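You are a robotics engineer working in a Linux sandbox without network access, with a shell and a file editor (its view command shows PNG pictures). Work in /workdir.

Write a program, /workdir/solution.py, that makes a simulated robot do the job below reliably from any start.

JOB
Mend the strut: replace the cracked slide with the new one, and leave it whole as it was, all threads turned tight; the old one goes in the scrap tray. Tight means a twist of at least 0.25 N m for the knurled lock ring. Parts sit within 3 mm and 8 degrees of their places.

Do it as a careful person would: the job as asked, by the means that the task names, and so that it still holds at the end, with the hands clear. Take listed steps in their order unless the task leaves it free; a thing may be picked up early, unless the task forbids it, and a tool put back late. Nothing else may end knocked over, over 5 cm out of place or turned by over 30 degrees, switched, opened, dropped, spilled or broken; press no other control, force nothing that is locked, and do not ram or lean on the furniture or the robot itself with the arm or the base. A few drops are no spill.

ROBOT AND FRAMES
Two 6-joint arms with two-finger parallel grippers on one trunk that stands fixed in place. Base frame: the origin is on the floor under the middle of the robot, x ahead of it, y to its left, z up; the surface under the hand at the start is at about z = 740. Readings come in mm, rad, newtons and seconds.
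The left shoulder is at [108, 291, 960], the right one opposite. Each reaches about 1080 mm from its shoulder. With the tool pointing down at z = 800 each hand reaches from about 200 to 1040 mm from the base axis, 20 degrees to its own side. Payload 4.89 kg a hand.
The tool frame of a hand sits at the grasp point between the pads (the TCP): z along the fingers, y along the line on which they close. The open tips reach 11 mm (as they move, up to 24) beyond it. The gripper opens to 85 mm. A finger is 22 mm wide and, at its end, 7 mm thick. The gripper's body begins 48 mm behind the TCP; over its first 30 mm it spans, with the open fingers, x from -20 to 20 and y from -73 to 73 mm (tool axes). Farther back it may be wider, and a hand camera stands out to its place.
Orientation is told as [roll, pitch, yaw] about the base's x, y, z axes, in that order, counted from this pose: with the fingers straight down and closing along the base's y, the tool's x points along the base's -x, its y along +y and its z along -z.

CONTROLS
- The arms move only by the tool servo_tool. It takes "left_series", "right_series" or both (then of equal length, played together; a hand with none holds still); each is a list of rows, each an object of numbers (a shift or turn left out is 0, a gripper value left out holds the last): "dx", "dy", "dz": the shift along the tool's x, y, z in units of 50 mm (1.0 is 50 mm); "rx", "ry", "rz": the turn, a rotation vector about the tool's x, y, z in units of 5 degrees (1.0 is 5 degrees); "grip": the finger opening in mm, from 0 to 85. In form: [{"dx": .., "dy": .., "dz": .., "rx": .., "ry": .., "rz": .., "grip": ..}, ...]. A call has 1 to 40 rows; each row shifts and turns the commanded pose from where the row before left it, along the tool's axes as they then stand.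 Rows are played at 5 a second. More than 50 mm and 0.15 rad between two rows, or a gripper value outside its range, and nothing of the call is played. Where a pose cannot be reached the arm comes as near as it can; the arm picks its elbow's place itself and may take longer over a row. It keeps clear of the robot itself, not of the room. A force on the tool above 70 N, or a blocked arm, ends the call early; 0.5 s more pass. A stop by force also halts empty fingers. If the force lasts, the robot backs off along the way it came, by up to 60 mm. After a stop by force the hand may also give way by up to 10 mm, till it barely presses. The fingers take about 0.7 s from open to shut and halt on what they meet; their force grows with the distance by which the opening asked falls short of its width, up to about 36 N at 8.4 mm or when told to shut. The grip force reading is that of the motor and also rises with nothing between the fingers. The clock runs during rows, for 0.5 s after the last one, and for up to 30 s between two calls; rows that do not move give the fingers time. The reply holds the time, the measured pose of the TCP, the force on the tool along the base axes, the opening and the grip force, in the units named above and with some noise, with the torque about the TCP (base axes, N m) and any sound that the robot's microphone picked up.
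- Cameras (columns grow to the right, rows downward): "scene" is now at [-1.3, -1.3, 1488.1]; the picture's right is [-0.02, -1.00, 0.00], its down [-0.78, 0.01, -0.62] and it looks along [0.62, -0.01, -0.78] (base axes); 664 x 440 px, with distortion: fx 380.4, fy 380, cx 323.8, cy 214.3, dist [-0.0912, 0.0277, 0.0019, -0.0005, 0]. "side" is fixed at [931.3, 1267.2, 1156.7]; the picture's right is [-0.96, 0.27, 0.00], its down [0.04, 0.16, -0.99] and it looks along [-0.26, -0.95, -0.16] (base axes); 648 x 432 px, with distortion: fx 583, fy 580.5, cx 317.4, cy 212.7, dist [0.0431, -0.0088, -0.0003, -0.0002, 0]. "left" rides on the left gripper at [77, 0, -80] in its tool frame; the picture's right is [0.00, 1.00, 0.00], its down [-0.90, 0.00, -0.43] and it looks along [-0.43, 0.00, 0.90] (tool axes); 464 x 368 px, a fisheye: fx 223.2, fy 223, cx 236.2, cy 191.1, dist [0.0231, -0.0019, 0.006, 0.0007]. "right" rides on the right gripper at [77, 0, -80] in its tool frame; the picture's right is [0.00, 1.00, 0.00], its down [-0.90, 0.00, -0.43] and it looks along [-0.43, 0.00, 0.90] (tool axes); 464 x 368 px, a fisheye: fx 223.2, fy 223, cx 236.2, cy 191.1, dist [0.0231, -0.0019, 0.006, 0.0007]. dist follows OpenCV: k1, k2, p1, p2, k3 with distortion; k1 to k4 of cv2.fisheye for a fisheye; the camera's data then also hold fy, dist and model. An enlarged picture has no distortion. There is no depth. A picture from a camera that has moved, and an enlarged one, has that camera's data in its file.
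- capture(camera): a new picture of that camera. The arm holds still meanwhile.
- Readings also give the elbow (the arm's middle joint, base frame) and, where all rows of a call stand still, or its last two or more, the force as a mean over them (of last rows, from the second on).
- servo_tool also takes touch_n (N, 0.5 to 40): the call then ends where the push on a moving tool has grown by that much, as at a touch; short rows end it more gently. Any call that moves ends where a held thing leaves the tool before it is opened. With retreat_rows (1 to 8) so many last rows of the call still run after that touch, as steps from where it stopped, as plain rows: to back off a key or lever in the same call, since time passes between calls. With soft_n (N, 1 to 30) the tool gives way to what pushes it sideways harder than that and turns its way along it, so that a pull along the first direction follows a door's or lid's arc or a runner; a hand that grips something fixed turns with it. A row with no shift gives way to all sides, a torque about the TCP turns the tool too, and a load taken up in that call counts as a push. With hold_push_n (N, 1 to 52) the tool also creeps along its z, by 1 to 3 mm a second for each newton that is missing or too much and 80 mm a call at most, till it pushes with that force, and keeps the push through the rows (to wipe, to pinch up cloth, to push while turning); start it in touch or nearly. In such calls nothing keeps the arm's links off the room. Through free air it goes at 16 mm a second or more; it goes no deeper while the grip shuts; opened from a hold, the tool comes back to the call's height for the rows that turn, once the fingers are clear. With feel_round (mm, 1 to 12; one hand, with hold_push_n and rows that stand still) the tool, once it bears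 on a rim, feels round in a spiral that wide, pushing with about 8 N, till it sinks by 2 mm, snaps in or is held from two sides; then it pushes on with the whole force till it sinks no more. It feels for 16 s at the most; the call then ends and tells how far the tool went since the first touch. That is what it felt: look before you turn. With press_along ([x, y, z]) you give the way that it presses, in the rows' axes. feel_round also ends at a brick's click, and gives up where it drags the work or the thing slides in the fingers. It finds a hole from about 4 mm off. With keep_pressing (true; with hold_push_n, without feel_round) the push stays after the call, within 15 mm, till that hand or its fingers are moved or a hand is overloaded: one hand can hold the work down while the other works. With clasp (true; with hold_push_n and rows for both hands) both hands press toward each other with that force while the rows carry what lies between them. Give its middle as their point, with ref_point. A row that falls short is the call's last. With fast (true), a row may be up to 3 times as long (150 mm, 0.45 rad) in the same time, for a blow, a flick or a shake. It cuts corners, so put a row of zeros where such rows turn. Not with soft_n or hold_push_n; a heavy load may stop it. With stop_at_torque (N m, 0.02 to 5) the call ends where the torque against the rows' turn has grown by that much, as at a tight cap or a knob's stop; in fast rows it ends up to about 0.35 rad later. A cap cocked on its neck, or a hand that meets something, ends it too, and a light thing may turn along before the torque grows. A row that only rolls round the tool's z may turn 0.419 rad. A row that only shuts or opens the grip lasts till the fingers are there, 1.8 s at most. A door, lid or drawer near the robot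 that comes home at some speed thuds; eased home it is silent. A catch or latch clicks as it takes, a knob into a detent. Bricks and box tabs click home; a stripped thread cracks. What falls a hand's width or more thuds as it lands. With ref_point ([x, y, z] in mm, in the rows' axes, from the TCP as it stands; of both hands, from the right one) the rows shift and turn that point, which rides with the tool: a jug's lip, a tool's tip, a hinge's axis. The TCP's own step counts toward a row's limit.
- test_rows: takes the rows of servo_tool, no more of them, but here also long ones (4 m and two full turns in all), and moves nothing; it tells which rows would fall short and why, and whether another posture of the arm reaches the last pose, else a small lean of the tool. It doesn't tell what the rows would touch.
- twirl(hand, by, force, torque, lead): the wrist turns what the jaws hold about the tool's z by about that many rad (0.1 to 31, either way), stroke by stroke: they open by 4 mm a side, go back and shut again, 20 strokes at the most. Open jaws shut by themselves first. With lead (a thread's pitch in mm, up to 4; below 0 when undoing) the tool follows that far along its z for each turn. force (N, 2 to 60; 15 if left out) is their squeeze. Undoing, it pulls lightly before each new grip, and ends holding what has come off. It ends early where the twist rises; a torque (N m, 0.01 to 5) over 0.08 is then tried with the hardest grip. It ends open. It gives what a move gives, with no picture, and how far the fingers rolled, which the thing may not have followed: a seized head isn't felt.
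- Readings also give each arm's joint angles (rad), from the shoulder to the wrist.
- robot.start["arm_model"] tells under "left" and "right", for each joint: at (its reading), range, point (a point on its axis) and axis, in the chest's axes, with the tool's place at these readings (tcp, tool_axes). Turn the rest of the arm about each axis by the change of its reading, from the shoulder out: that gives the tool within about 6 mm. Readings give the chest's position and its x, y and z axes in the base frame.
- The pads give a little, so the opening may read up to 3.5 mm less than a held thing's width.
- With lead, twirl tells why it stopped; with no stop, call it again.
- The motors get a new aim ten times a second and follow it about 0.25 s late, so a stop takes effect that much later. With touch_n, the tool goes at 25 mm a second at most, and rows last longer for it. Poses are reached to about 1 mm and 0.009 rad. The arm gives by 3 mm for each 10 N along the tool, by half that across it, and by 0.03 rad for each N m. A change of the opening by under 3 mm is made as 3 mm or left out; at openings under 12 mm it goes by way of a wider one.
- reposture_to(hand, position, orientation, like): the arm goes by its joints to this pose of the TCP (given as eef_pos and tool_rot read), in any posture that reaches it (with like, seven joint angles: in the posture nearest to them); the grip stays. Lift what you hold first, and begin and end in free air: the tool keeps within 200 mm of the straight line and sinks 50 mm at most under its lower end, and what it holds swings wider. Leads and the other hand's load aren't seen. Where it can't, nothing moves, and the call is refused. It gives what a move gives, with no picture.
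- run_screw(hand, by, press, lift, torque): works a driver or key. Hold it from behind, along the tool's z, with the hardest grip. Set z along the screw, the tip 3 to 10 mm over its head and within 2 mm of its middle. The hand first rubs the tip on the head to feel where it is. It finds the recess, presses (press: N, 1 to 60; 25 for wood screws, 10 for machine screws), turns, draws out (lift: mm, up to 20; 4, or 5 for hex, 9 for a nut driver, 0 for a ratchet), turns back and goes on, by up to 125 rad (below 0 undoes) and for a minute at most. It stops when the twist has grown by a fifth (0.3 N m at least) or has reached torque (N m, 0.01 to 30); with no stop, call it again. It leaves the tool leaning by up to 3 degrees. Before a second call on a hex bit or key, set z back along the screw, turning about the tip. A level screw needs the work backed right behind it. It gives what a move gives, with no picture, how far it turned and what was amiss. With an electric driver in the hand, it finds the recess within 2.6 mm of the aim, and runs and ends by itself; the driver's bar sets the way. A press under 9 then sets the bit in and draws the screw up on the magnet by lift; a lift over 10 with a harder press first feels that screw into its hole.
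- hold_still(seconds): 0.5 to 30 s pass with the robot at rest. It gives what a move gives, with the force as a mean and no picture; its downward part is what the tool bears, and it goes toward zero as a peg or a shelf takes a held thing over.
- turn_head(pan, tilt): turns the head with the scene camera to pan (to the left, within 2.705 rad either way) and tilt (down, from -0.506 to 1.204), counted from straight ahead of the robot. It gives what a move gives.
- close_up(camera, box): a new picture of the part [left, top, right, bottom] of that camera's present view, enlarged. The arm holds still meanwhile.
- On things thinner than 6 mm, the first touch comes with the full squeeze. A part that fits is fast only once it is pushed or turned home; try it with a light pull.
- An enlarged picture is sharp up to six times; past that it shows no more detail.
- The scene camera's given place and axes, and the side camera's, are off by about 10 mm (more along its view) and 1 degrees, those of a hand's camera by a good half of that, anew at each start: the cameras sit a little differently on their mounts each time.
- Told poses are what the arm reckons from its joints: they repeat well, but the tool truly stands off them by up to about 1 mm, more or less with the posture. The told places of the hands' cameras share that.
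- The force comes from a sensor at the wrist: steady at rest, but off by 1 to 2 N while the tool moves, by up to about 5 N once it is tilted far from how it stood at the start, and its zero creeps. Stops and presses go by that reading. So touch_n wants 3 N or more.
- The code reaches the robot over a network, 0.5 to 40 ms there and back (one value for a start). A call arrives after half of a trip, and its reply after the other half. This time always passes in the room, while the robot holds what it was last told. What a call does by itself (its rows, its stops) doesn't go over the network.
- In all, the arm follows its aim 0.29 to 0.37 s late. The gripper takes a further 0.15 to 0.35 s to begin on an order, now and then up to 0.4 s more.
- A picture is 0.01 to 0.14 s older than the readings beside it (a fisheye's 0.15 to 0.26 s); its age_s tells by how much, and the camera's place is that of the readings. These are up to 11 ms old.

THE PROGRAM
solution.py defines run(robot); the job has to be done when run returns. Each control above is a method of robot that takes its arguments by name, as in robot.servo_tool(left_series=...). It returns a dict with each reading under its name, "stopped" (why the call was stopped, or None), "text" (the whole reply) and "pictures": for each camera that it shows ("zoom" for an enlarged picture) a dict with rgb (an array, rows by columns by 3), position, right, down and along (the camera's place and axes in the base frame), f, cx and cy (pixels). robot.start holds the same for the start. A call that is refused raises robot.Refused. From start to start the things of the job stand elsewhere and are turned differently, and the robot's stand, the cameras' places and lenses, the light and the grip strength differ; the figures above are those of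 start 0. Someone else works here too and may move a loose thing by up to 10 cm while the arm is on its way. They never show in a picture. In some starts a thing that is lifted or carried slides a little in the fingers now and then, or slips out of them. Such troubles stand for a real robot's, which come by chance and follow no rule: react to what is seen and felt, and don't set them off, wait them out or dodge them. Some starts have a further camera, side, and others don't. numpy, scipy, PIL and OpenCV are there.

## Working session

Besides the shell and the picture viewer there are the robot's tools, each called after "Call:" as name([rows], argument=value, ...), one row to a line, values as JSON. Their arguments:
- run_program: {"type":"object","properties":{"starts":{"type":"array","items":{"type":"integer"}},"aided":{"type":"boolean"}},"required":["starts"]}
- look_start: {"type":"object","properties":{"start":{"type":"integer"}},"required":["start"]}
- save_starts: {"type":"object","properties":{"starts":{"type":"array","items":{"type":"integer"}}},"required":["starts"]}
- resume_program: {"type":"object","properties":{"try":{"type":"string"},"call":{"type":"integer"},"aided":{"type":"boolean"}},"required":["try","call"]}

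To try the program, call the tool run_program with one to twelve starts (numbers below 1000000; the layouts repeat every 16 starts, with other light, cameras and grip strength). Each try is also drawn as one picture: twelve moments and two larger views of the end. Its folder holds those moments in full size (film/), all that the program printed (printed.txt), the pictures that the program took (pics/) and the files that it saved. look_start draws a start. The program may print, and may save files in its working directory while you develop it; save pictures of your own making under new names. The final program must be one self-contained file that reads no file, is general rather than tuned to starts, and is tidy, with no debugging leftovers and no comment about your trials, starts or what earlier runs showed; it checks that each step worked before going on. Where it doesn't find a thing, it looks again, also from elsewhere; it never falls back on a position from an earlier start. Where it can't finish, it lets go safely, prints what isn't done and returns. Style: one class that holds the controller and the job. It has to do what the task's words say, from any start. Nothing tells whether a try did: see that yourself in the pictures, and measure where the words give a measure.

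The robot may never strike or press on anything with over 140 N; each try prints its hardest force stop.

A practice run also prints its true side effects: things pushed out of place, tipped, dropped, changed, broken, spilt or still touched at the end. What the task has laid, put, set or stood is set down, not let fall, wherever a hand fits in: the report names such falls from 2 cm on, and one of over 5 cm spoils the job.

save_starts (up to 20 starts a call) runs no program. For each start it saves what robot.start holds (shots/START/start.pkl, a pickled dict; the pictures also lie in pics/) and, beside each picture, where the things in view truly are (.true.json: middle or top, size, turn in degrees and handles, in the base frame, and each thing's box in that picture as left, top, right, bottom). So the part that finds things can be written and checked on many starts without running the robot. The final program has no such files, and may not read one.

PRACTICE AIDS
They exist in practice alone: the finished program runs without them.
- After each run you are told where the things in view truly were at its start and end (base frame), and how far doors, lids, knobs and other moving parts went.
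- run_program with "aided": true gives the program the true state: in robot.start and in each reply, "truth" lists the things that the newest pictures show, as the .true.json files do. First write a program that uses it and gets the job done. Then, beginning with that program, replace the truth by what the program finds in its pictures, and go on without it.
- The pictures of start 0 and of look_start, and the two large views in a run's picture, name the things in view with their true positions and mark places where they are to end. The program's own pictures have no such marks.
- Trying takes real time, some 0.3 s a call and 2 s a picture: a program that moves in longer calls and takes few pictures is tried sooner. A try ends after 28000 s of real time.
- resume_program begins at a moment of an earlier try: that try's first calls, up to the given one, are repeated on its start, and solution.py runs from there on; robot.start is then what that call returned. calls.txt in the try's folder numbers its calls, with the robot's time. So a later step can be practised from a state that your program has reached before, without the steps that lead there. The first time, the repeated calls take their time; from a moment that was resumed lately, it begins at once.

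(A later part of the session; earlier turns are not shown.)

Call:
run_program(starts=[61,57,62,58], aided=true)

```text
start 61: the program ran to its end; ended at 836 s after 387 calls; force stops 0; side effects: none; picture: runs/053_start61/film.png
truly, at the start (base frame, mm): new slide middle [1057.0, -206.0, 755.0], turned 110.0 degrees; brace tube middle [854.0, -245.0, 808.0], turned -180.0 degrees; brace pin middle [760.0, -234.0, 808.0], turned -180.0 degrees; spacer sleeve middle [730.0, -245.0, 833.0], turned -180.0 degrees; strap collar middle [720.0, -245.0, 851.0], turned -180.0 degrees; knurled lock ring middle [730.0, -245.0, 866.0], turned -180.0 degrees; eye cap middle [730.0, -245.0, 907.0], turned -180.0 degrees; cracked slide middle [744.0, -245.0, 807.0], turned -180.0 degrees; scrap tray top [456.0, -253.0, 744.0], turned 178.0 degrees; strut leaflet middle [810.0, -451.0, 873.0], turned -168.0 degrees; set screw box middle [440.0, -520.0, 762.0], turned 177.0 degrees
truly, at the end (base frame, mm): new slide middle [1057.0, -206.0, 755.0], turned 110.0 degrees; brace tube middle [858.0, -239.0, 791.0], turned 174.0 degrees; brace pin middle [701.0, -143.0, 747.0], turned -180.0 degrees; spacer sleeve middle [638.0, -144.0, 751.0], turned -180.0 degrees; strap collar middle [840.0, -82.0, 747.0], turned -163.0 degrees; knurled lock ring middle [768.0, -87.0, 748.0], turned -108.0 degrees; eye cap middle [668.0, -85.0, 767.0], turned -180.0 degrees; cracked slide middle [728.0, -232.0, 807.0], turned -82.0 degrees; scrap tray top [456.0, -253.0, 744.0], turned 178.0 degrees; strut leaflet middle [810.0, -451.0, 873.0], turned -168.0 degrees; seam tape roll middle [1180.0, -510.0, 746.0], turned 90.0 degrees

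start 57: the program ran to its end; ended at 1045 s after 514 calls; force stops 0; side effects: none; picture: runs/053_start57/film.png
truly, at the start (base frame, mm): new slide middle [886.0, 484.0, 755.0], turned 31.0 degrees; brace tube middle [777.0, 218.0, 808.0], turned -135.0 degrees; brace pin middle [703.0, 159.0, 808.0], turned -135.0 degrees; spacer sleeve middle [689.0, 131.0, 833.0], turned -135.0 degrees; strap collar middle [682.0, 124.0, 851.0], turned -135.0 degrees; knurled lock ring middle [689.0, 131.0, 866.0], turned -135.0 degrees; eye cap middle [689.0, 131.0, 907.0], turned -135.0 degrees; cracked slide middle [699.0, 140.0, 807.0], turned -135.0 degrees; scrap tray top [459.0, -78.0, 744.0], turned -132.0 degrees; scrap tray middle [459.0, -78.0, 755.0], turned -132.0 degrees
truly, at the end (base frame, mm): new slide middle [886.0, 484.0, 755.0], turned 31.0 degrees; brace tube middle [775.0, 217.0, 799.0], turned -136.0 degrees; brace pin middle [598.0, 182.0, 747.0], turned -135.0 degrees; spacer sleeve middle [553.0, 137.0, 751.0], turned -135.0 degrees; strap collar middle [660.0, 316.0, 747.0], turned -135.0 degrees; knurled lock ring middle [610.0, 268.0, 748.0], turned 9.0 degrees; eye cap middle [532.0, 201.0, 767.0], turned -135.0 degrees; cracked slide middle [678.0, 138.0, 807.0], turned -35.0 degrees; scrap tray top [459.0, -78.0, 744.0], turned -132.0 degrees; strut leaflet middle [900.0, 40.0, 873.0], turned -142.0 degrees; seam tape roll middle [1195.0, 262.0, 746.0], turned 135.0 degrees

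start 62: the program ran to its end; ended at 646 s after 321 calls; force stops 0; side effects: none; picture: runs/053_start62/film.png
truly, at the start (base frame, mm): new slide middle [993.0, 499.0, 755.0], turned 26.0 degrees; brace tube middle [777.0, 289.0, 808.0], turned -135.0 degrees; brace pin middle [703.0, 230.0, 808.0], turned -135.0 degrees; spacer sleeve middle [689.0, 202.0, 833.0], turned -135.0 degrees; strap collar middle [682.0, 194.0, 851.0], turned -135.0 degrees; knurled lock ring middle [689.0, 202.0, 866.0], turned -135.0 degrees; eye cap middle [689.0, 202.0, 907.0], turned -135.0 degrees; cracked slide middle [699.0, 211.0, 807.0], turned -135.0 degrees; scrap tray top [492.0, 32.0, 744.0], turned -148.0 degrees; scrap tray middle [492.0, 32.0, 755.0], turned -148.0 degrees
truly, at the end (base frame, mm): new slide middle [993.0, 499.0, 755.0], turned 26.0 degrees; brace tube middle [781.0, 297.0, 794.0], turned -138.0 degrees; brace pin middle [558.0, 311.0, 747.0], turned 35.0 degrees; spacer sleeve middle [553.0, 208.0, 751.0], turned -134.0 degrees; strap collar middle [645.0, 392.0, 747.0], turned -126.0 degrees; knurled lock ring middle [611.0, 339.0, 748.0], turned -26.0 degrees; eye cap middle [532.0, 272.0, 767.0], turned -135.0 degrees; cracked slide middle [699.0, 211.0, 807.0], turned -135.0 degrees; scrap tray top [492.0, 32.0, 744.0], turned -148.0 degrees; strut leaflet middle [909.0, 185.0, 873.0], turned -136.0 degrees

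start 58: the program ran to its end; ended at 452 s after 229 calls; force stops 0; side effects: none; picture: runs/053_start58/film.png
truly, at the start (base frame, mm): new slide middle [943.0, -52.0, 755.0], turned -153.0 degrees; brace tube middle [804.0, -195.0, 808.0], turned -180.0 degrees; brace pin middle [710.0, -184.0, 808.0], turned -180.0 degrees; spacer sleeve middle [680.0, -195.0, 833.0], turned -180.0 degrees; strap collar middle [670.0, -195.0, 851.0], turned -180.0 degrees; knurled lock ring middle [680.0, -195.0, 866.0], turned -180.0 degrees; eye cap middle [680.0, -195.0, 907.0], turned -180.0 degrees; cracked slide middle [694.0, -195.0, 807.0], turned -180.0 degrees; scrap tray top [381.0, -78.0, 744.0], turned 161.0 degrees; strut leaflet middle [684.0, -398.0, 873.0], turned -176.0 degrees; set screw box middle [390.0, -470.0, 762.0], turned 177.0 degrees; scrap tray middle [381.0, -78.0, 755.0], turned 161.0 degrees
truly, at the end (base frame, mm): new slide middle [943.0, -52.0, 755.0], turned -153.0 degrees; brace tube middle [810.0, -274.0, 753.0], turned 176.0 degrees; brace pin middle [650.0, -94.0, 747.0], turned 180.0 degrees; spacer sleeve middle [589.0, -94.0, 751.0], turned -180.0 degrees; strap collar middle [790.0, -42.0, 747.0], turned -180.0 degrees; knurled lock ring middle [721.0, -42.0, 748.0], turned -144.0 degrees; eye cap middle [618.0, -34.0, 767.0], turned -180.0 degrees; cracked slide middle [693.0, -193.0, 807.0], turned -171.0 degrees; scrap tray top [381.0, -78.0, 744.0], turned 161.0 degrees; strut leaflet middle [684.0, -399.0, 873.0], turned -176.0 degrees; seam tape roll middle [1130.0, -460.0, 746.0], turned 90.0 degrees; set screw box middle [390.0, -470.0, 762.0], turned 177.0 degrees; scrap tray middle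 [381.0, -78.0, 755.0], turned 161.0 degrees
```

```bash
cd /workdir && for s in 61 57 62 58; do echo "#### $s"; cat runs/053_start$s/printed.txt | head -5; grep -nE "DROP|HUNT|bar |! fetch|Error|rearrange|STROKE|NOT THERE" runs/053_start$s/log.txt | cut -c1-230 | head -60; done
```

```text
#### 61
27:DROP 0 at 300 -> (array([127.,   7.,  52.]), -8, 90)
29:    bar [263.7  -2.3  12.4] [174.9  -0.1   0. ] tube 0.34 [248.4 -13.1   4.3] [173.8  -1.2  -2.3] err [ 27.8 -10.  -45.3] -178 tilt 90 LOOSE 0.31 err [ 26.3   4.8 -39.7] -177 tilt 90
30:    bar [76.4 14.2 12.6] [-5.1  0.1 -0. ] tube 0.31 [61.1  6.9 12.4] [-8.1  2.8 -4.8] err [ 27.  -13.3 -43.7] -0 tilt 90 LOOSE 0.29 err [ 26.6 -15.4 -42.1] -2 tilt 90
31:    bar [216.7  -8.1  82.7] [171.   17.4   0. ] tube 0.32 [214.8   0.   86. ] [172.9  20.  -51.2] err [-0.   3.9  2.3] -179 tilt 90 LOOSE 0.34 err [ 8.6  2.3 -5.8] -178 tilt 90
32:    bar [39.5 20.1 26.5] [ -9.  -17.4  -0. ] tube 0.56 [39.3 19.8 20.3] [ -7.6 -18.5 -87.9] err [ 0.5  1.  -1.5] 0 tilt 90 LOOSE 0.57 err [ 0.2  0.9 -0.4] 0 tilt 90
33:    bar [225.   -8.5  79.2] [171.   11.5   0. ] tube 0.30 [218.1  -7.7  77. ] [169.3  12.2 -10. ] err [0.7 2.4 5.7] 177 tilt 90 LOOSE 0.31 err [-1.7  9.6  9.8] 178 tilt 90
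34:    bar [43.1 20.5 41.8] [ -9.  -11.5  -0. ] tube 0.37 [36.1 19.3 28.7] [ -7.3 -15.4 -39. ] err [-1.1  0.8  2. ] 1 tilt 90 LOOSE 0.31 err [-1.4  1.2  3. ] 0 tilt 90
35:    HUNT tube [39.3 19.8 20.3] [ -7.6 -18.5 -87.9] err [ 0.5  1.  -1.5] 0 tilt 90
36:    rearrange tube
41:    rearrange tube
43:    STROKE tube
46:    rearrange tube
48:    STROKE tube
53:DROP 1 at 476 -> (array([127.,  17.,  87.]), 1, 3)
56:    bar [ 34.2 126.8  12.6] [ 1.9  0.1 -0. ] tube 0.36 [ 29.1 135.5  12.9] [ 1.6 -0.3  6.7] err [-1.1  7.2 -0.1] -3 tilt 117 LOOSE 0.37 err [-0.3 -1.5 -0.3] -1 tilt 117
57:    bar [222.1 133.2  12.4] [-178.1   -0.1    0. ] tube 0.33 [219.2 140.7   8.1] [-174.8   -1.1    0.3] err [ 1.4  1.3 -3.7] -180 tilt 117 LOOSE 0.33 err [ 0.3  1.  -1. ] -180 tilt 117
58:    bar [ 28.8 120.3  24.3] [ 5.9  3.5 -0. ] tube 0.35 [ 30.5 132.9  23. ] [  2.2   3.3 -37.4] err [0.1 5.6 4. ] -3 tilt 117 LOOSE 0.32 err [0.2 6.1 4.7] -3 tilt 117
59:    bar [215.5 139.7  12.8] [-174.1   -3.5    0. ] tube 0.33 [219.3 140.7   8.1] [-174.8   -1.1    0.3] err [ 1.5  1.3 -3.6] -180 tilt 117 LOOSE 0.30 err [2.7 5.9 1.9] 178 tilt 117
60:    bar [237.3 179.2  67.6] [-168.1    8.    -0. ] tube 0.12 [245.2 191.5  65.2] [-165.9    8.3  -18.6] err [30.8 38.  38. ] -171 tilt 117 LOOSE 0.10 err [ 6.9 37.5 39.8] -168 tilt 117
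61:    bar [ 55.1 140.7  41.5] [11.9 -8.   0. ] tube 0.22 [ 43.  140.5  31.1] [ 13.9  -9.4 -35. ] err [ 8.9 31.8 32.8] 9 tilt 117 LOOSE 0.22 err [33.3 12.6 40.2] 9 tilt 117
62:    bar [219.4 141.4  12.4] [-173.1   -0.1    0. ] tube 0.37 [218.4 140.7   7.1] [-174.9   -1.2   -2.7] err [ 0.6  1.3 -4.5] -180 tilt 117 LOOSE 0.35 err [ 2.3  0.9 -0.7] -179 tilt 117
63:    bar [ 32.8 118.6  12.6] [ 6.9  0.1 -0. ] tube 0.50 [ 29.8 123.4   7.4] [  5.2  -2.  -30.1] err [-0.8  1.  -2.8] 0 tilt 117 LOOSE 0.49 err [-0.7  1.1 -2.7] 0 tilt 117
64:    bar [215.3 141.3  24.1] [-173.1    3.4    0. ] tube 0.35 [217.4 139.4  17.4] [-175.3    3.    -4.2] err [-0.3  0.7 -1. ] 180 tilt 117 LOOSE 0.28 err [1.2 0.3 4. ] 180 tilt 117
65:    bar [ 29.  118.6  13. ] [ 6.9 -3.4 -0. ] tube 0.50 [ 29.8 123.4   7.4] [  5.2  -2.  -30.1] err [-0.8  1.  -2.8] 0 tilt 117 LOOSE 0.38 err [-0.2 -0.2  4.5] -0 tilt 117
66:    bar [201.6 169.7  67.6] [-169.1    8.    -0. ] tube 0.20 [182.7 158.8  59. ] [-173.     6.3   34.9] err [-34.2  16.6  35.2] -178 tilt 117 LOOSE 0.19 err [-31.9   8.2  32.1] -172 tilt 117
67:    bar [ 18.8 134.3  41.5] [10.9 -8.   0. ] tube 0.19 [ 36.6 138.6  32.4] [ 12.4  -9.4 -31.6] err [ 3.  27.6 34.2] 7 tilt 117 LOOSE 0.22 err [ 4.2  3.  31.6] 4 tilt 117
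68:    bar [ 32.6 120.2  12.6] [ 5.9  0.1 -0. ] tube 0.54 [ 30.5 122.8  14.9] [  5.4   0.5 -66. ] err [-0.1  0.7  0.6] 0 tilt 117 LOOSE 0.51 err [-0.5  0.8  0.6] 1 tilt 117
69:    bar [219.6 139.7  12.4] [-174.1   -0.1    0. ] tube 0.36 [219.  140.1   7.9] [-175.    -1.1   -1.9] err [ 1.2  1.  -3.9] -180 tilt 117 LOOSE 0.38 err [ 0.6  0.6 -1. ] 180 tilt 117
70:    bar [ 34.5 123.5  24.3] [ 3.9  3.5 -0. ] tube 0.54 [ 30.5 122.8  15. ] [  5.4   0.6 -66. ] err [-0.1  0.7  0.6] 0 tilt 117 LOOSE 0.33 err [-0.6  4.5  5.8] -2 tilt 117
71:    bar [221.7 136.4  12.8] [-176.1   -3.5    0. ] tube 0.32 [220.3 140.2   7.6] [-176.1   -2.6   -1. ] err [ 2.4  2.9 -1.7] 179 tilt 117 LOOSE 0.34 err [0.5 0.1 4.6] -180 tilt 117
72:    bar [232.8 191.3  79.2] [-164.1   11.5   -0. ] tube 0.14 [243.5 189.6  83.5] [-166.4   13.6  -27.3] err [30.5 37.1 47.9] -171 tilt 117 LOOSE 0.13 err [30.8 36.8 47.7] -172 tilt 117
73:    bar [ 55.6 140.7  41.8] [ 15.9 -11.5   0. ] tube 0.25 [ 34.9 142.4  44.3] [ 15.  -12.1 -36.6] err [-0.5 35.2 50.4] 10 tilt 117 LOOSE 0.22 err [38.4 12.6 39. ] 9 tilt 117
74:    HUNT tube [ 30.5 122.8  14.9] [  5.4   0.5 -66. ] err [-0.1  0.7  0.6] 0 tilt 117
75:    rearrange tube
77:    STROKE tube
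80:    rearrange tube
82:    STROKE tube
87:DROP 2 at 631 -> (array([122.,  -1.,  81.]), 0, 174)
89:    bar [ 46.1 -11.2  12.6] [ 1.9  0.1 -0. ] tube 0.20 [30.3 -7.3 14.5] [ 2.3  0.4 79.4] err [  2.1  -2.5 -66.7] 2 tilt 174 LOOSE 0.14 err [  1.7  -2.3 -68.1] 3 tilt 174
90:    bar [234.   -4.8  12.4] [-178.1   -0.1    0. ] tube 0.32 [226.   -1.3  17.7] [-179.1    3.4   86.4] err [ 10.   -1.8 -68.4] -179 tilt 174 LOOSE 0.30 err [ 10.   -1.4 -69.1] -179 tilt 174
91:    bar [227.7  -1.   82.6] [-178.1   17.4    0. ] tube 0.29 [214.4   8.8  77.2] [-175.7   16.1    4.6] err [  2.2   3.  -29.4] -176 tilt 174 LOOSE 0.27 err [  5.3  -3.4 -31.9] -177 tilt 174
92:    bar [48.4 -7.1 26.4] [  1.9 -17.4  -0. ] tube 0.29 [ 36.9 -11.7  23.8] [  4.3 -17.9  -8.2] err [  4.   -4.  -27.9] 4 tilt 174 LOOSE 0.30 err [  3.7  -3.9 -27. ] 4 tilt 174
93:    bar [44.7 -1.9 90. ] [-0.1  6.4 -0. ] tube 0.65 [28.1 -1.1 89.1] [ 0.3  5.8 -2.6] err [-0.5  0.4 -0.9] 0 tilt 174 LOOSE 0.65 err [-0.5  0.4 -0.9] 0 tilt 174
94:    bar [231.5  -2.1  69.1] [179.9  -6.4   0. ] tube 0.34 [219.   -5.5  67.2] [177.2  -7.4  43.8] err [ 3.8  0.1 -1.1] 177 tilt 174 LOOSE 0.34 err [ 3.7  0.1 -1.2] 177 tilt 174
95:    HUNT tube [28.1 -1.1 89.1] [ 0.3  5.8 -2.6] err [-0.5  0.4 -0.9] 0 tilt 174
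99:DROP 3 at 686 -> (array([136., 140.,  14.]), 8, 99)
101:    bar [ 32.8 122.6  12.6] [ 6.9  0.1 -0. ] tube 0.42 [ 42.3 127.6  11.6] [ 10.2  -0.6 -83.2] err [-1.3  4.4 -1. ] 2 tilt 99 LOOSE 0.44 err [-1.6  1.9 -2. ] 1 tilt 99
102:    bar [219.4 145.4  12.4] [-173.1   -0.1    0. ] tube 0.41 [229.9 154.8   8. ] [-171.9   -0.8   -2.3] err [ 0.7  1.5 -4.1] -180 tilt 99 LOOSE 0.39 err [ 0.4  1.1 -1.5] 180 tilt 99
103:    bar [ 55.  138.6  34.3] [ 6.9  2.9 -0. ] tube 0.35 [ 42.4 139.3  31.6] [4.8 5.7 6.8] err [-0.6  7.1  8.7] -3 tilt 99 LOOSE 0.28 err [-2.1 10.7 14.5] -2 tilt 99
104:    bar [241.4 161.3  24.7] [-173.1   -2.9    0. ] tube 0.29 [223.8 161.8  18.1] [-172.7   -3.2   -5.4] err [-5.5 10.   9.8] 179 tilt 99 LOOSE 0.30 err [-3.  -2.4 15.8] -179 tilt 99
105:    bar [ 39.3 163.2  67.8] [ 2.9  8.1 -0. ] tube 0.17 [ 43.1 157.9  63.2] [  4.7   8.4 -39.6] err [-0.4 25.6 35.9] -3 tilt 99 LOOSE 0.18 err [ 7.5 47.8 54.1] -4 tilt 99
106:    bar [225.2 172.8  41.3] [-177.1   -8.1    0. ] tube 0.19 [196.5 170.7  32.9] [-176.3   -8.1   87.3] err [-32.5  24.6  32.6] 176 tilt 99 LOOSE 0.23 err [-11.    4.2  37.7] 176 tilt 99
107:    bar [ 47.  127.   12.6] [ 7.9  0.1 -0. ] tube 0.56 [ 42.9 127.3  14.6] [ 8.4  0.5 86.4] err [-0.3  1.   0.3] 0 tilt 99 LOOSE 0.43 err [-0.2 -0.9 -2.1] 2 tilt 99
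108:    bar [233.2 153.   12.4] [-172.1   -0.1    0. ] tube 0.39 [228.6 155.    7.5] [-169.6    0.8   -2.3] err [-0.1 -1.9 -7.4] -178 tilt 99 LOOSE 0.40 err [ 0.5  1.4 -2. ] -179 tilt 99
109:    bar [218.6 154.2  24.1] [-170.1    3.4   -0. ] tube 0.36 [228.8 155.1  18.5] [-171.9    3.5  -11.3] err [-0.2  1.8 -0.7] -180 tilt 99 LOOSE 0.38 err [0.9 1.  3.2] -180 tilt 99
110:    bar [ 33.7 121.8  13. ] [ 9.9 -3.4  0. ] tube 0.50 [ 43.1 126.9  14.2] [10.4  0.1 85.4] err [-0.6  3.9  0.5] 2 tilt 99 LOOSE 0.44 err [-0.6  2.2  1.7] 1 tilt 99
111:    bar [ 40.2 158.9  79.4] [ 1.9 11.6 -0. ] tube 0.20 [ 37.1 152.4  73.7] [ -1.7  12.1 -31.8] err [-7.2  9.7 40.5] -10 tilt 99 LOOSE 0.21 err [-6.9 12.5 39. ] -8 tilt 99
112:    bar [224.2 165.1  41.6] [-178.1  -11.6    0. ] tube 0.22 [218.2 164.1  36.6] [-178.5  -11.1   26.8] err [-10.2  21.8  41.1] 174 tilt 99 LOOSE 0.20 err [-22.3  14.1  45.1] 177 tilt 99
113:    HUNT tube [ 42.9 127.3  14.6] [ 8.4  0.5 86.4] err [-0.3  1.   0.3] 0 tilt 99
114:    rearrange tube
#### 57
27:DROP 4 at 298 -> (array([131.,   5.,  51.]), -6, 90)
29:    bar [259.7 -18.4  12. ] [172.1  -0.    0. ] tube 0.47 [238.8 -19.5  11. ] [172.7   1.2 -74.3] err [ 14.8 -12.3 -42.1] 179 tilt 90 LOOSE 0.48 err [ 15.5  -6.1 -39.1] -178 tilt 90
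30:    bar [73.5  7.3 12. ] [-7.9  0.  -0. ] tube 0.25 [62.6  7.  16. ] [-4.8  0.7 39.3] err [ 25.5  -5.6 -36.2] 1 tilt 90 LOOSE 0.25 err [ 25.5  -5.4 -36.8] 1 tilt 90
31:    bar [239.2  -5.7  82.2] [178.1  17.4   0. ] tube 0.32 [219.5   5.4  83.8] [177.1  19.3 -40.3] err [0.1 5.2 1.8] -177 tilt 90 LOOSE 0.31 err [ 4.1 -0.1 -3.2] -179 tilt 90
32:    bar [60.   0.2 25.8] [ -1.9 -17.4  -0. ] tube 0.48 [41.6 14.  18.8] [ -3.9 -20.9  85.7] err [-1.6  3.3  1.3] 2 tilt 90 LOOSE 0.22 err [31.1 -3.   3.5] 4 tilt 90
33:    bar [230.8  -9.9  88.5] [170.1  14.5   0. ] tube 0.31 [226.6   2.   83.1] [171.8  12.9  -0. ] err [ 5.1 10.4 11.2] 178 tilt 90 LOOSE 0.31 err [-2.3  6.4  6.5] 179 tilt 90
34:    bar [51.4 21.3 41.5] [ -9.9 -14.5  -0. ] tube 0.33 [39.3 21.4 29.1] [ -6.6 -16.6  -3. ] err [-1.9  6.3  4.9] -1 tilt 90 LOOSE 0.31 err [-1.5 11.8 10.1] -1 tilt 90
35:    bar [70.2  4.1 12. ] [-5.9  0.  -0. ] tube 0.27 [62.8  8.1 20.2] [-5.6  2.2 39.8] err [ 25.5  -5.7 -34.4] 0 tilt 90 LOOSE 0.20 err [ 25.   -7.2 -38.2] 4 tilt 90
36:    bar [257.3 -15.1  12. ] [174.1  -0.    0. ] tube 0.42 [236.8  -7.1  14.8] [173.8  -1.4   4. ] err [ 12.6  -1.8 -34. ] 180 tilt 90 LOOSE 0.25 err [ 19.2  -6.8 -40.9] -177 tilt 90
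37:    bar [234.8 -10.2  82.2] [176.1  17.4   0. ] tube 0.33 [219.8  -9.1  78. ] [171.9  18.    2.1] err [ 0.5 -1.3 -2.1] 178 tilt 90 LOOSE 0.34 err [ 5.5  4.3 -4.8] 179 tilt 90
38:    bar [55.9  1.9 25.8] [ -3.9 -17.4  -0. ] tube 0.51 [41.4 14.6 19.7] [ -5.8 -19.   89.1] err [-1.   0.9 -0.7] 0 tilt 90 LOOSE 0.51 err [-1.2  0.9 -0.3] 0 tilt 90
39:    bar [223.7  -8.5  88.5] [170.1  14.5   0. ] tube 0.31 [217.9  -1.3  84.3] [170.8  14.9  -0.5] err [-2.5  8.5  9.2] 177 tilt 90 LOOSE 0.30 err [-3.8 11.6 11.6] 178 tilt 90
40:    bar [44.4 22.7 41.5] [ -9.9 -14.5  -0. ] tube 0.30 [39.2 21.  33. ] [ -6.3 -13.9  -0.3] err [-0.8  6.4  4.5] -0 tilt 90 LOOSE 0.30 err [ 2.  12.5 13.6] -1 tilt 90
41:    HUNT tube [41.4 14.6 19.7] [ -5.8 -19.   89.1] err [-1.   0.9 -0.7] 0 tilt 90
42:    rearrange tube
45:    rearrange tube
48:    rearrange tube
51:    rearrange tube
54:    rearrange tube
57:    rearrange tube
62:    rearrange tube
64:    STROKE tube
67:    rearrange tube
69:    STROKE tube
75:DROP 5 at 506 -> (array([130.,  -9.,  51.]), 9, 90)
77:    bar [224.5  -3.8  12. ] [-172.9   -0.    -0. ] tube 0.42 [227.    0.8   8.1] [-171.4    0.1  -50. ] err [  4.   -4.5 -43.1] 179 tilt 90 LOOSE 0.43 err [  3.6  -3.9 -41. ] 179 tilt 90
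78:    bar [ 38.  -27.2  12. ] [7.1 0.  0. ] tube 0.41 [ 31.5 -33.9   2.3] [ 10.7  -2.8 -66.3] err [ -6.3  -7.8 -44.1] 2 tilt 90 LOOSE 0.35 err [ -5.5  -4.2 -39.3] 2 tilt 90
79:    bar [221.2   3.   82.2] [-170.9   17.4   -0. ] tube 0.33 [222.8  -0.3  73.8] [-174.6   16.3  -55.1] err [ 2.9 -0.1 -3.6] 176 tilt 90 LOOSE 0.33 err [-2.   2.4  1.6] -179 tilt 90
80:    bar [ 44.1 -25.5  25.8] [  9.1 -17.4   0. ] tube 0.52 [ 41.2 -22.4  19.4] [  8.9 -18.9  88.2] err [-1.   0.  -1.2] -0 tilt 90 LOOSE 0.39 err [-3.4  5.3  2.8] -0 tilt 90
81:    bar [230.4   4.   88.5] [-174.9   14.5    0. ] tube 0.33 [212.8  11.7  87.4] [-170.9   18.5    0.6] err [-5.3  6.4  6.5] 180 tilt 90 LOOSE 0.33 err [-5.9  6.3  8.1] 180 tilt 90
82:    bar [ 49.1 -12.3  41.5] [  5.1 -14.5  -0. ] tube 0.34 [35.6 -8.5 35.4] [  3.  -12.6  -4. ] err [-2.8  5.1  4.8] -6 tilt 90 LOOSE 0.28 err [-3.5 10.7 10. ] -4 tilt 90
83:    HUNT tube [ 41.2 -22.4  19.4] [  8.9 -18.9  88.2] err [-1.   0.  -1.2] -0 tilt 90
84:    rearrange tube
88:    rearrange tube
90:    STROKE tube
93:    rearrange tube
95:    STROKE tube
98:    rearrange tube
100:    STROKE tube
103:    rearrange tube
110:    rearrange tube
112:    STROKE tube
117:DROP 6 at 764 -> (array([121., -96.,  13.]), -13, 135)
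119:    bar [ 213.2 -117.1   12. ] [167.1  -0.    0. ] tube 0.34 [ 213.1 -113.2   18.5] [169.    0.3  41.9] err [-0.2  0.6  5.1] -178 tilt 135 LOOSE 0.37 err [-0.4 -5.6 -1.9] -179 tilt 135
120:    bar [ 29.9 -75.2  12. ] [-12.9   0.   -0. ] tube 0.64 [ 27.4 -75.2  12.7] [-12.5   0.5 -47.2] err [-2.   0.1 -1.3] 0 tilt 135 LOOSE 0.63 err [-1.9  0.1 -1.3] 0 tilt 135
121:    bar [ 204.8 -110.9   33.4] [169.1   6.3   0. ] tube 0.31 [ 197.9 -117.4   30.8] [168.2   5.8   2.2] err [-14.7  -2.5   8.3] -179 tilt 135 LOOSE 0.33 err [-17.4  -8.5   8.7] -175 tilt 135
122:    bar [ 21.3 -75.7  12.7] [-10.9  -6.3  -0. ] tube 0.49 [ 27.2 -74.9  10.6] [-13.8  -6.1 -44.9] err [-3.1 -1.5  7.5] -1 tilt 135 LOOSE 0.45 err [-2.7  1.   8.9] 1 tilt 135
123:    bar [ 28.3 -68.3  78.8] [-14.9  11.5  -0. ] tube 0.32 [ 47.2 -76.6  80.5] [-18.6  10.2 -50.5] err [ 13.8 -10.3  50.9] -6 tilt 135 LOOSE 0.33 err [  4.4 -18.7  46.9] 3 tilt 135
124:    bar [ 206.3 -115.5   41.2] [165.1 -11.5   0. ] tube 0.32 [ 192.7 -116.    43.4] [167.1 -11.1   8.2] err [-18.4   0.3  48.5] 180 tilt 135 LOOSE 0.31 err [-19.1  -2.2  63.7] -179 tilt 135
125:    HUNT tube [ 27.4 -75.2  12.7] [-12.5   0.5 -47.2] err [-2.   0.1 -1.3] 0 tilt 135
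126:    rearrange tube
130:    rearrange tube
132:    STROKE tube
137:DROP 7 at 879 -> (array([131.,   2.,  53.]), -2, 163)
139:    bar [260.5 -13.1  12. ] [177.1  -0.    0. ] tube 0.39 [245.9 -17.7  12. ] [177.4   0.6 -18.2] err [ 21.2 -15.3 -42. ] 179 tilt 163 LOOSE 0.35 err [ 21.5 -15.  -41.3] 179 tilt 163
140:    bar [72.7 -3.7 12. ] [-2.9  0.  -0. ] tube 0.25 [61.8 -0.3 21.3] [-2.   0.1 -4.8] err [ 25.   -5.5 -32. ] -0 tilt 163 LOOSE 0.25 err [ 27.2   0.2 -40.7] -1 tilt 163
141:    bar [215.2  -2.7  82.2] [179.1  17.4   0. ] tube 0.33 [209.5   1.8  80. ] [176.2  16.1   1.8] err [-11.3   6.    0.9] 178 tilt 163 LOOSE 0.34 err [-1.7  5.7  4. ] 179 tilt 163
142:    bar [35.9 -0.  25.8] [ -0.9 -17.4  -0. ] tube 0.52 [39.5  4.  23.2] [  1.8 -20.   -1.5] err [-3.   4.9  2.3] 4 tilt 163 LOOSE 0.52 err [-3.   4.9  2.3] 4 tilt 163
143:    bar [223.6  -1.3  88.5] [179.1  14.5   0. ] tube 0.33 [228.2   5.5  81.6] [178.6  14.2   1.2] err [6.3 5.8 5.6] -179 tilt 163 LOOSE 0.30 err [-2.5  6.3  6.7] 179 tilt 163
144:    bar [41.6  1.4 41.5] [ -0.9 -14.5  -0. ] tube 0.40 [37.7 13.  33. ] [ -3.1 -14.9  -3.5] err [-2.3  6.1  4.1] -1 tilt 163 LOOSE 0.39 err [-2.4  6.2  4.2] -1 tilt 163
#### 62
30:    HUNT pin [-13.6 180.8   7.5] [170.4   0.5   0.1] err [ 0.2  0.6 -0.4] 0 tilt 90
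34:DROP 0 at 314 -> (array([130.,  -5.,  54.]), 5, 19)
36:    bar [256.2  -4.7  12.7] [-176.9   -0.    -0. ] tube 0.33 [237.5  -2.3  24.7] [-177.4    3.4    6.1] err [ 14.1  -1.8 -34.7] 177 tilt 19 LOOSE 0.40 err [ 13.3  10.1 -42. ] 177 tilt 19
37:    bar [ 68.5 -14.9  12.8] [3.1 0.  0. ] tube 0.30 [62.1 -6.9 10.2] [-0.1 -0.9 -5.4] err [ 26.4  -2.3 -42.2] -5 tilt 19 LOOSE 0.30 err [ 26.4  -2.3 -42. ] -5 tilt 19
38:    bar [81.2 -5.9 83. ] [ 1.1 17.5  0. ] tube 0.24 [64.2  1.1 84.5] [  3.   17.7 -32.6] err [24.  10.5  2.2] -2 tilt 19 LOOSE 0.25 err [26.3  8.6 -0.7] -1 tilt 19
39:    bar [260.5  -2.4  26.5] [-178.9  -17.5   -0. ] tube 0.41 [243.6  -4.2  26.4] [178.8 -14.6 -50.2] err [23.   2.5 -3.7] 174 tilt 19 LOOSE 0.30 err [24.   2.3 -0.4] 176 tilt 19
40:    bar [223.3   2.4  89.2] [-174.9   14.4   -0. ] tube 0.30 [210.   10.2  85.3] [-171.5   14.1    1.3] err [-9.9  1.5  8.6] -177 tilt 19 LOOSE 0.33 err [-9.8  7.2 26.3] 176 tilt 19
41:    bar [ 42.  -13.7  42.3] [  5.1 -14.4   0. ] tube 0.39 [36.6 -9.6 40.7] [  4.  -11.2   3.5] err [-1.1  1.6  5.3] -1 tilt 19 LOOSE 0.32 err [-3.5  6.  10.1] 3 tilt 19
42:    bar [258.9  -3.1  12.7] [-175.9   -0.    -0. ] tube 0.36 [239.6  -1.8  16.3] [-177.4   -0.5   -1.6] err [ 16.   -1.3 -36.7] 178 tilt 19 LOOSE 0.38 err [ 14.9  -2.  -40.8] 177 tilt 19
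43:    bar [ 71.4 -16.5  12.8] [4.1 0.  0. ] tube 0.30 [ 61.8 -15.8  13.5] [ 6.   0.7 -6. ] err [ 25.6  -1.3 -41.5] 1 tilt 19 LOOSE 0.31 err [ 26.3  -2.3 -42.1] -0 tilt 19
44:    bar [236.9  -4.8  82.5] [-173.9   21.1   -0. ] tube 0.34 [217.7   6.   86. ] [-173.2   21.1    7. ] err [ 1.   0.5 -1.7] -178 tilt 19 LOOSE 0.30 err [34.5 -5.9 -1.9] -179 tilt 19
45:    bar [ 62.4 -23.4  14.9] [  6.1 -21.1   0. ] tube 0.52 [ 40.7 -11.6  23.8] [  5.  -17.9  -4.5] err [ 0.2  0.9 -1.1] -0 tilt 19 LOOSE 0.39 err [ 1.  -0.  -2.5] 1 tilt 19
46:    bar [227.4   0.9  79.5] [-175.9   11.5   -0. ] tube 0.38 [222.1   5.8  75. ] [-173.9   11.5    6.1] err [0.8 0.7 2.6] -179 tilt 19 LOOSE 0.38 err [-0.3  0.7  2.3] -179 tilt 19
47:    bar [ 43.6 -12.2  42. ] [  4.1 -11.5   0. ] tube 0.40 [35.7 -9.  47.6] [ 3.7 -8.5  2.6] err [-1.2  1.8  7.7] -1 tilt 19 LOOSE 0.40 err [-1.1  1.9  7.8] -1 tilt 19
48:    HUNT tube [ 40.7 -11.6  23.8] [  5.  -17.9  -4.5] err [ 0.2  0.9 -1.1] -0 tilt 19
54:DROP 1 at 390 -> (array([101.,  72.,  22.]), 57, 139)
56:    bar [71.5  2.8 12.8] [59.1  0.   0. ] tube 0.47 [49.7 -6.9 26.7] [57.6  3.5 60.6] err [-0.6  0.1 -0.8] 1 tilt 139 LOOSE 0.23 err [ 1.5  5.2 -9.9] -1 tilt 139
57:    bar [168.  164.1  12.8] [-120.9   -0.    -0. ] tube 0.34 [154.9 153.5   6.8] [-122.9   -1.    -4.8] err [  3.4   2.3 -13.4] -180 tilt 139 LOOSE 0.30 err [  3.7   2.6 -12.4] -180 tilt 139
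58:    bar [ 51.8 -18.6  34.5] [61.1  2.9  0. ] tube 0.57 [49.  -5.2 29.7] [56.6  5.3 40. ] err [-0.1  0.8 -0.8] -0 tilt 139 LOOSE 0.41 err [-4.6  4.6  6.8] 3 tilt 139
59:    bar [142.6 145.8  25.1] [-118.9   -2.9   -0. ] tube 0.28 [131.8 130.4  19.4] [-123.2   -4.5   -4.9] err [-20.1 -20.2   4.9] 180 tilt 139 LOOSE 0.28 err [-15.7 -13.3   7.8] 178 tilt 139
60:    bar [142.2 142.3  67.9] [-118.9    8.    -0. ] tube 0.19 [123.9 135.7  60.9] [-117.3    6.   -54.3] err [-19.5 -19.7  29.3] -174 tilt 139 LOOSE 0.18 err [-15.8 -17.4  27.1] -179 tilt 139
61:    bar [ 52.2 -20.7  41.6] [61.1 -8.   0. ] tube 0.20 [58.5 -2.8 42.6] [59.4 -6.4  5.3] err [ 5.5  5.4 31.4] 2 tilt 139 LOOSE 0.23 err [-16.7  15.4  32. ] 8 tilt 139
62:    HUNT tube [49.  -5.2 29.7] [56.6  5.3 40. ] err [-0.1  0.8 -0.8] -0 tilt 139
63:    rearrange tube
67:    rearrange tube
69:    STROKE tube
74:DROP 2 at 506 -> (array([123.,  -1.,  81.]), 0, 170)
76:    bar [236.5  -6.9  12.7] [-179.9   -0.    -0. ] tube 0.19 [224.   -4.    7.6] [-179.8   -0.4   21.9] err [  6.7  -3.1 -72.6] -180 tilt 170 LOOSE 0.34 err [ 11.4  -5.  -66.2] 176 tilt 170
77:    bar [48.5 -7.2 12.8] [0.1 0.  0. ] tube 0.23 [21.2 -3.1 26.4] [  0.4   3.  -38.5] err [ -8.2  -1.2 -59.3] 0 tilt 170 LOOSE 0.21 err [ 23.9  13.3 -66.9] 3 tilt 170
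78:    bar [228.   -2.3  82.9] [-177.9   17.4   -0. ] tube 0.35 [216.1   1.7  80.5] [-177.7   15.2    4.5] err [  2.1  -0.7 -24.9] -178 tilt 170 LOOSE 0.37 err [  2.2  -0.7 -24.7] -178 tilt 170
79:    bar [48.7 -8.9 26.6] [  2.1 -17.4   0. ] tube 0.34 [28.1 -3.1 38.4] [  1.3 -13.8 -33.3] err [ -3.9   0.3 -19.9] 1 tilt 170 LOOSE 0.26 err [  7.8  -2.4 -26.7] 4 tilt 170
80:    bar [49.2 -7.6 90.1] [2.1 6.3 0. ] tube 0.52 [29.6 -1.5 89.7] [ 0.5  5.9 -6.7] err [-0.2  0.6 -0.8] 0 tilt 170 LOOSE 0.52 err [-0.2  0.6 -0.8] 0 tilt 170
81:    bar [235.9  -0.8  69.4] [-177.9   -6.3   -0. ] tube 0.37 [216.2   1.1  74.8] [-178.9   -3.5    4.6] err [-1.   0.6 -0.2] -179 tilt 170 LOOSE 0.36 err [ 2.2  0.4 -5.8] -179 tilt 170
82:    HUNT tube [29.6 -1.5 89.7] [ 0.5  5.9 -6.7] err [-0.2  0.6 -0.8] 0 tilt 170
86:DROP 3 at 558 -> (array([100., 130.,  14.]), 24, 25)
88:    bar [180.1 165.8  12.8] [-153.9   -0.    -0. ] tube 0.44 [184.1 168.5   5.1] [-153.7   -1.5   -6.7] err [ 0.2 -2.6 -6.2] -178 tilt 25 LOOSE 0.36 err [-0.3 -0.8 -2. ] -175 tilt 25
89:    bar [11.2 83.1 12.8] [26.1  0.   0. ] tube 0.54 [14.1 90.6 13.7] [24.5  0.6 23.7] err [-0.  -0.  -1.2] 0 tilt 25 LOOSE 0.50 err [-0.3 -1.4 -2.5] 1 tilt 25
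90:    bar [179.8 170.   24.4] [-151.9    3.4   -0. ] tube 0.31 [177.2 179.5  21.2] [-149.9    4.1   -6.4] err [-3.6  2.9  0.7] -174 tilt 25 LOOSE 0.33 err [-3.6  3.   1. ] -174 tilt 25
91:    bar [14.3 81.6 13.2] [28.1 -3.4  0. ] tube 0.48 [13.9 87.5  8.5] [25.1 -2.5  4.3] err [-0.8 -2.2 -1.3] 1 tilt 25 LOOSE 0.46 err [-2.1  2.6  2.9] 4 tilt 25
92:    bar [ 12.9 147.1  80.5] [22.1  3.5  0. ] tube 0.17 [  6.9 136.7  74.1] [ 24.5   0.9 -50.9] err [-7.3 46.1 58.8] 0 tilt 25 LOOSE 0.18 err [10.6 39.3 58.2] 2 tilt 25
93:    bar [186.8 217.7  69.1] [-157.9   -3.5   -0. ] tube 0.11 [196.3 227.8  72.3] [-156.5   -2.3   38. ] err [10.5 60.8 62.2] 179 tilt 25 LOOSE 0.11 err [10.5 60.8 62.2] 179 tilt 25
94:    HUNT tube [14.1 90.6 13.7] [24.5  0.6 23.7] err [-0.  -0.  -1.2] 0 tilt 25
97:DROP 4 at 612 -> (array([132.,   2.,  55.]), -3, 27)
99:    bar [257.7   1.4  12.7] [179.1  -0.   -0. ] tube 0.37 [232.5  -7.3  21.3] [178.3   0.9 -73.6] err [  6.1  -6.8 -34.9] -179 tilt 27 LOOSE 0.29 err [ 17.2   2.6 -41. ] 179 tilt 27
100:    bar [69.8  4.4 12.8] [-0.9  0.   0. ] tube 0.34 [59.5  6.1  4.3] [ 0.6  0.2 12.1] err [ 21.1   4.7 -50.7] 4 tilt 27 LOOSE 0.26 err [ 21.    6.3 -44.8] 2 tilt 27
101:    bar [87.5 -4.6 82.6] [ 3.1 21.1  0. ] tube 0.26 [67.1 -2.4 81.8] [ 3.2 20.9  5.7] err [22.3  0.2 -6.5] 6 tilt 27 LOOSE 0.26 err [22.3  0.2 -6.4] 6 tilt 27
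102:    bar [262.6   4.8  14.8] [-176.9  -21.1   -0. ] tube 0.43 [242.9  -6.2  14.4] [-178.8  -20.7    5.7] err [ 22.6 -10.4  -7.1] -176 tilt 27 LOOSE 0.40 err [22.6 -0.1 -6.6] -176 tilt 27
103:    bar [223.6  -7.4  89.2] [177.1  14.4  -0. ] tube 0.34 [223.4  -3.1  83. ] [177.4  14.9  44.9] err [ 0.1 -1.3  4.1] -180 tilt 27 LOOSE 0.31 err [  0.5 -10.2   2.9] -178 tilt 27
104:    bar [41.8  1.8 42.3] [ -2.9 -14.4   0. ] tube 0.40 [40.7  6.3 34.9] [ -3.  -14.5 -20.3] err [-0.9 -0.7  3.6] -0 tilt 27 LOOSE 0.33 err [-1.6  1.6  8.6] 3 tilt 27
105:    bar [74.   1.3 12.8] [0.1 0.  0. ] tube 0.24 [92.8  4.  11.5] [-0.  -1.2  8.8] err [ 54.3   1.7 -41.2] 3 tilt 27 LOOSE 0.24 err [ 54.5   2.  -41.7] 3 tilt 27
106:    bar [262.    1.7  12.7] [-179.9   -0.    -0. ] tube 0.36 [242.3   0.9  21.4] [176.5   4.  -34.3] err [ 16.2   4.4 -39.9] 179 tilt 27 LOOSE 0.32 err [ 18.    4.5 -41.4] -180 tilt 27
107:    bar [239.1  -8.9  82.9] [176.1  17.4  -0. ] tube 0.31 [224.4   0.3  77. ] [178.8  15.1  -3.4] err [ 1.2 -0.1 -2.2] -178 tilt 27 LOOSE 0.33 err [ 0.   0.3 -0.6] -179 tilt 27
108:    bar [60.2  3.3 26.6] [ -3.9 -17.4   0. ] tube 0.58 [43.3  7.3 25.1] [ -3.4 -17.4 -23.9] err [ 0.3 -0.3 -1.5] -0 tilt 27 LOOSE 0.58 err [ 0.3 -0.3 -1.4] -0 tilt 27
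109:    bar [241.3  -9.4  79.5] [174.1  11.5  -0. ] tube 0.35 [224.5  -3.3  76.9] [176.9  12.9  59.5] err [ 0.5 -0.7  1.3] 180 tilt 27 LOOSE 0.34 err [-5.6 -4.  28. ] 178 tilt 27
110:    bar [58.   9.5 42. ] [ -5.9 -11.5   0. ] tube 0.40 [39.9  6.5 36.4] [ -2.9 -12.6 -21.3] err [-1.  -0.5  2.1] -0 tilt 27 LOOSE 0.39 err [-1.  -0.5  2.6] 0 tilt 27
111:    HUNT tube [43.3  7.3 25.1] [ -3.4 -17.4 -23.9] err [ 0.3 -0.3 -1.5] -0 tilt 27
#### 58
31:DROP 8 at 303 -> (array([118.,  21.,  68.]), -5, 13)
33:    bar [44.  21.9 12.4] [ 0.  0. -0.] tube 0.23 [47.1 17.9 13.2] [-3.6 -4.2 -2.4] err [ 22.3  -8.7 -48.3] 1 tilt 13 LOOSE 0.22 err [ 20.6 -20.  -54.9] 2 tilt 13
34:    bar [232.   22.1  12.4] [-180.   -0.    0.] tube 0.35 [228.7  11.9  13.1] [-177.8    1.3   30.8] err [ 16.4 -12.2 -57.5] -173 tilt 13 LOOSE 0.46 err [ 21.6 -16.9 -57.3] -179 tilt 13
35:    bar [225.2   6.8  82.6] [174.1  17.5   0. ] tube 0.35 [212.2  15.6  88. ] [176.8  17.5  -5.4] err [ 4.3 -0.  -8.7] -178 tilt 13 LOOSE 0.35 err [ 4.9 -4.1 -5.6] -179 tilt 13
36:    bar [46.8 25.3 26.2] [ -5.9 -17.5  -0. ] tube 0.40 [24.1 30.2 32.5] [ -5.7 -16.8  -1.5] err [-4.7  0.7 -8.7] -1 tilt 13 LOOSE 0.28 err [  7.2 -10.6 -12.7] -1 tilt 13
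37:    bar [205.   15.   88.9] [178.1  14.5   0. ] tube 0.37 [211.3  15.6  88.1] [177.   11.3  -4.9] err [ 0.9 -0.2  1.2] -178 tilt 13 LOOSE 0.38 err [ 0.9 -0.2  1.2] -178 tilt 13
38:    bar [23.  21.1 41.9] [ -1.9 -14.5  -0. ] tube 0.62 [26.7 27.9 49.5] [ -4.9 -11.2  -4.8] err [ 0.2 -0.5 -0.5] 0 tilt 13 LOOSE 0.58 err [-0.8 -0.3 -1.2] -0 tilt 13
39:    HUNT tube [26.7 27.9 49.5] [ -4.9 -11.2  -4.8] err [ 0.2 -0.5 -0.5] 0 tilt 13
42:DROP 9 at 355 -> (array([129., -79.,  13.]), -4, 151)
44:    bar [ 52.1 -78.8  12.4] [-2.  0. -0.] tube 0.60 [ 36.5 -72.2  14.9] [ -4.2   1.  -27.7] err [ 0.8  0.4 -0.1] -0 tilt 151 LOOSE 0.57 err [ 0.4  0.2 -0.5] 0 tilt 151
45:    bar [240.  -85.2  12.4] [178.  -0.   0.] tube 0.36 [225.9 -88.9   9.4] [-179.6    0.9   35.9] err [  2.5 -10.1  -5.5] -176 tilt 151 LOOSE 0.38 err [ 1.4 -3.2  0.8] 180 tilt 151
46:    bar [ 52.5 -73.5  24.1] [-4.   3.4 -0. ] tube 0.59 [ 36.6 -72.1  15.2] [ -4.2   1.1 -27.8] err [ 0.9  0.4 -0.1] -0 tilt 151 LOOSE 0.58 err [1.3 0.6 0.9] -1 tilt 151
47:    bar [239.7 -86.4  12.8] [176.   -3.4   0. ] tube 0.38 [225.1 -89.2   8.8] [175.6  -4.8  35.8] err [ 2.2 -2.6  3.3] 180 tilt 151 LOOSE 0.38 err [ 1.7 -3.   2.6] 180 tilt 151
48:    bar [ 48.2 -69.6  79.2] [-4.  11.5 -0. ] tube 0.27 [ 49.4 -67.9  74.7] [-4.  11.3 -6.8] err [11.9  5.  42.8] -0 tilt 151 LOOSE 0.28 err [13.5  7.3 48.1] -3 tilt 151
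49:    bar [232.  -82.3  41.6] [176.  -11.5   0. ] tube 0.30 [214.6 -85.1  35.5] [178.4 -11.2  33.6] err [-7.  -3.  40.3] -178 tilt 151 LOOSE 0.29 err [-4.4  4.5 41.3] 177 tilt 151
50:    HUNT tube [ 36.5 -72.2  14.9] [ -4.2   1.  -27.7] err [ 0.8  0.4 -0.1] -0 tilt 151
51:    rearrange tube
55:  ! fetch something is in the way at the tube
57:    rearrange tube
61:  ! fetch something is in the way at the tube
63:    rearrange tube
67:  ! fetch something is in the way at the tube
```

```bash
cd /workdir && sed -n 50,75p runs/053_start58/log.txt | cut -c1-260; tail -20 runs/053_start58/calls.txt | cut -c1-200
```

```text
    HUNT tube [ 36.5 -72.2  14.9] [ -4.2   1.  -27.7] err [ 0.8  0.4 -0.1] -0 tilt 151
    rearrange tube
    loose tube 0.60 [ 34.8 -72.1  15. ] [ -4.4   0.5 -26.7] err [-0.9  0.2  0.8] -0 tilt 151
    sight tube [ 34.8 -72.1  15. ] [ -4.4   0.5 -26.7] err [-0.9  0.2  0.8] -0 tilt 151
405.4   ease f6 short 4.5: p [ 97.  -70.9  37.2] [175.7  -0.4  16.8] F [-0.2  0.6  2.1] Mz 0.01 w 36.0 
  ! fetch something is in the way at the tube
405.4   RECOVER held None: p [ 97.  -70.9  37.2] [175.7  -0.4  16.8] F [-0.2  0.6  2.1] Mz 0.01 w 36.0 
    rearrange tube
    loose tube 0.57 [ 36.  -72.2  16.2] [ -4.1   0.8 -27.8] err [0.3 0.5 1.3] -0 tilt 151
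    sight tube [ 36.  -72.2  16.2] [ -4.1   0.8 -27.8] err [0.3 0.5 1.3] -0 tilt 151
429.1   ease f6 short 5.8: p [ 93.8 -70.4  38.5] [  0.6 -13.5 -18.4] F [-0.4  1.3  1.6] Mz -0.02 w 36.0 
  ! fetch something is in the way at the tube
429.1   RECOVER held None: p [ 93.8 -70.4  38.5] [  0.6 -13.5 -18.4] F [-0.4  1.3  1.6] Mz -0.02 w 36.0 
    rearrange tube
    loose tube 0.64 [ 36.5 -72.1  15.6] [ -4.2   0.5 -27.8] err [0.8 0.4 1.4] -0 tilt 151
    sight tube [ 36.5 -72.1  15.6] [ -4.2   0.5 -27.8] err [0.8 0.4 1.4] -0 tilt 151
448.1   ease f6 short 4.3: p [ 98.9 -71.   37.4] [ -4.5   0.6 -17.7] F [-0.5  1.1  1.7] Mz 0.05 w 36.0 
  ! fetch something is in the way at the tube
448.1   RECOVER held None: p [ 98.9 -71.   37.4] [ -4.5   0.6 -17.7] F [-0.5  1.1  1.7] Mz 0.05 w 36.0 
cpu 55 t 452.4 rss 385
210 421.8 s close_up
211 423.9 s servo_tool
212 424.0 s close_up
213 425.8 s servo_tool
214 428.0 s servo_tool
215 429.1 s servo_tool
216 430.1 s servo_tool
217 431.4 s servo_tool
218 433.4 s servo_tool
219 438.3 s servo_tool
220 440.6 s servo_tool
221 440.6 s close_up
222 442.7 s servo_tool
223 442.7 s close_up
224 444.6 s servo_tool
225 447.0 s servo_tool
226 448.1 s servo_tool
227 449.1 s servo_tool
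228 450.4 s servo_tool
229 452.4 s servo_tool
```

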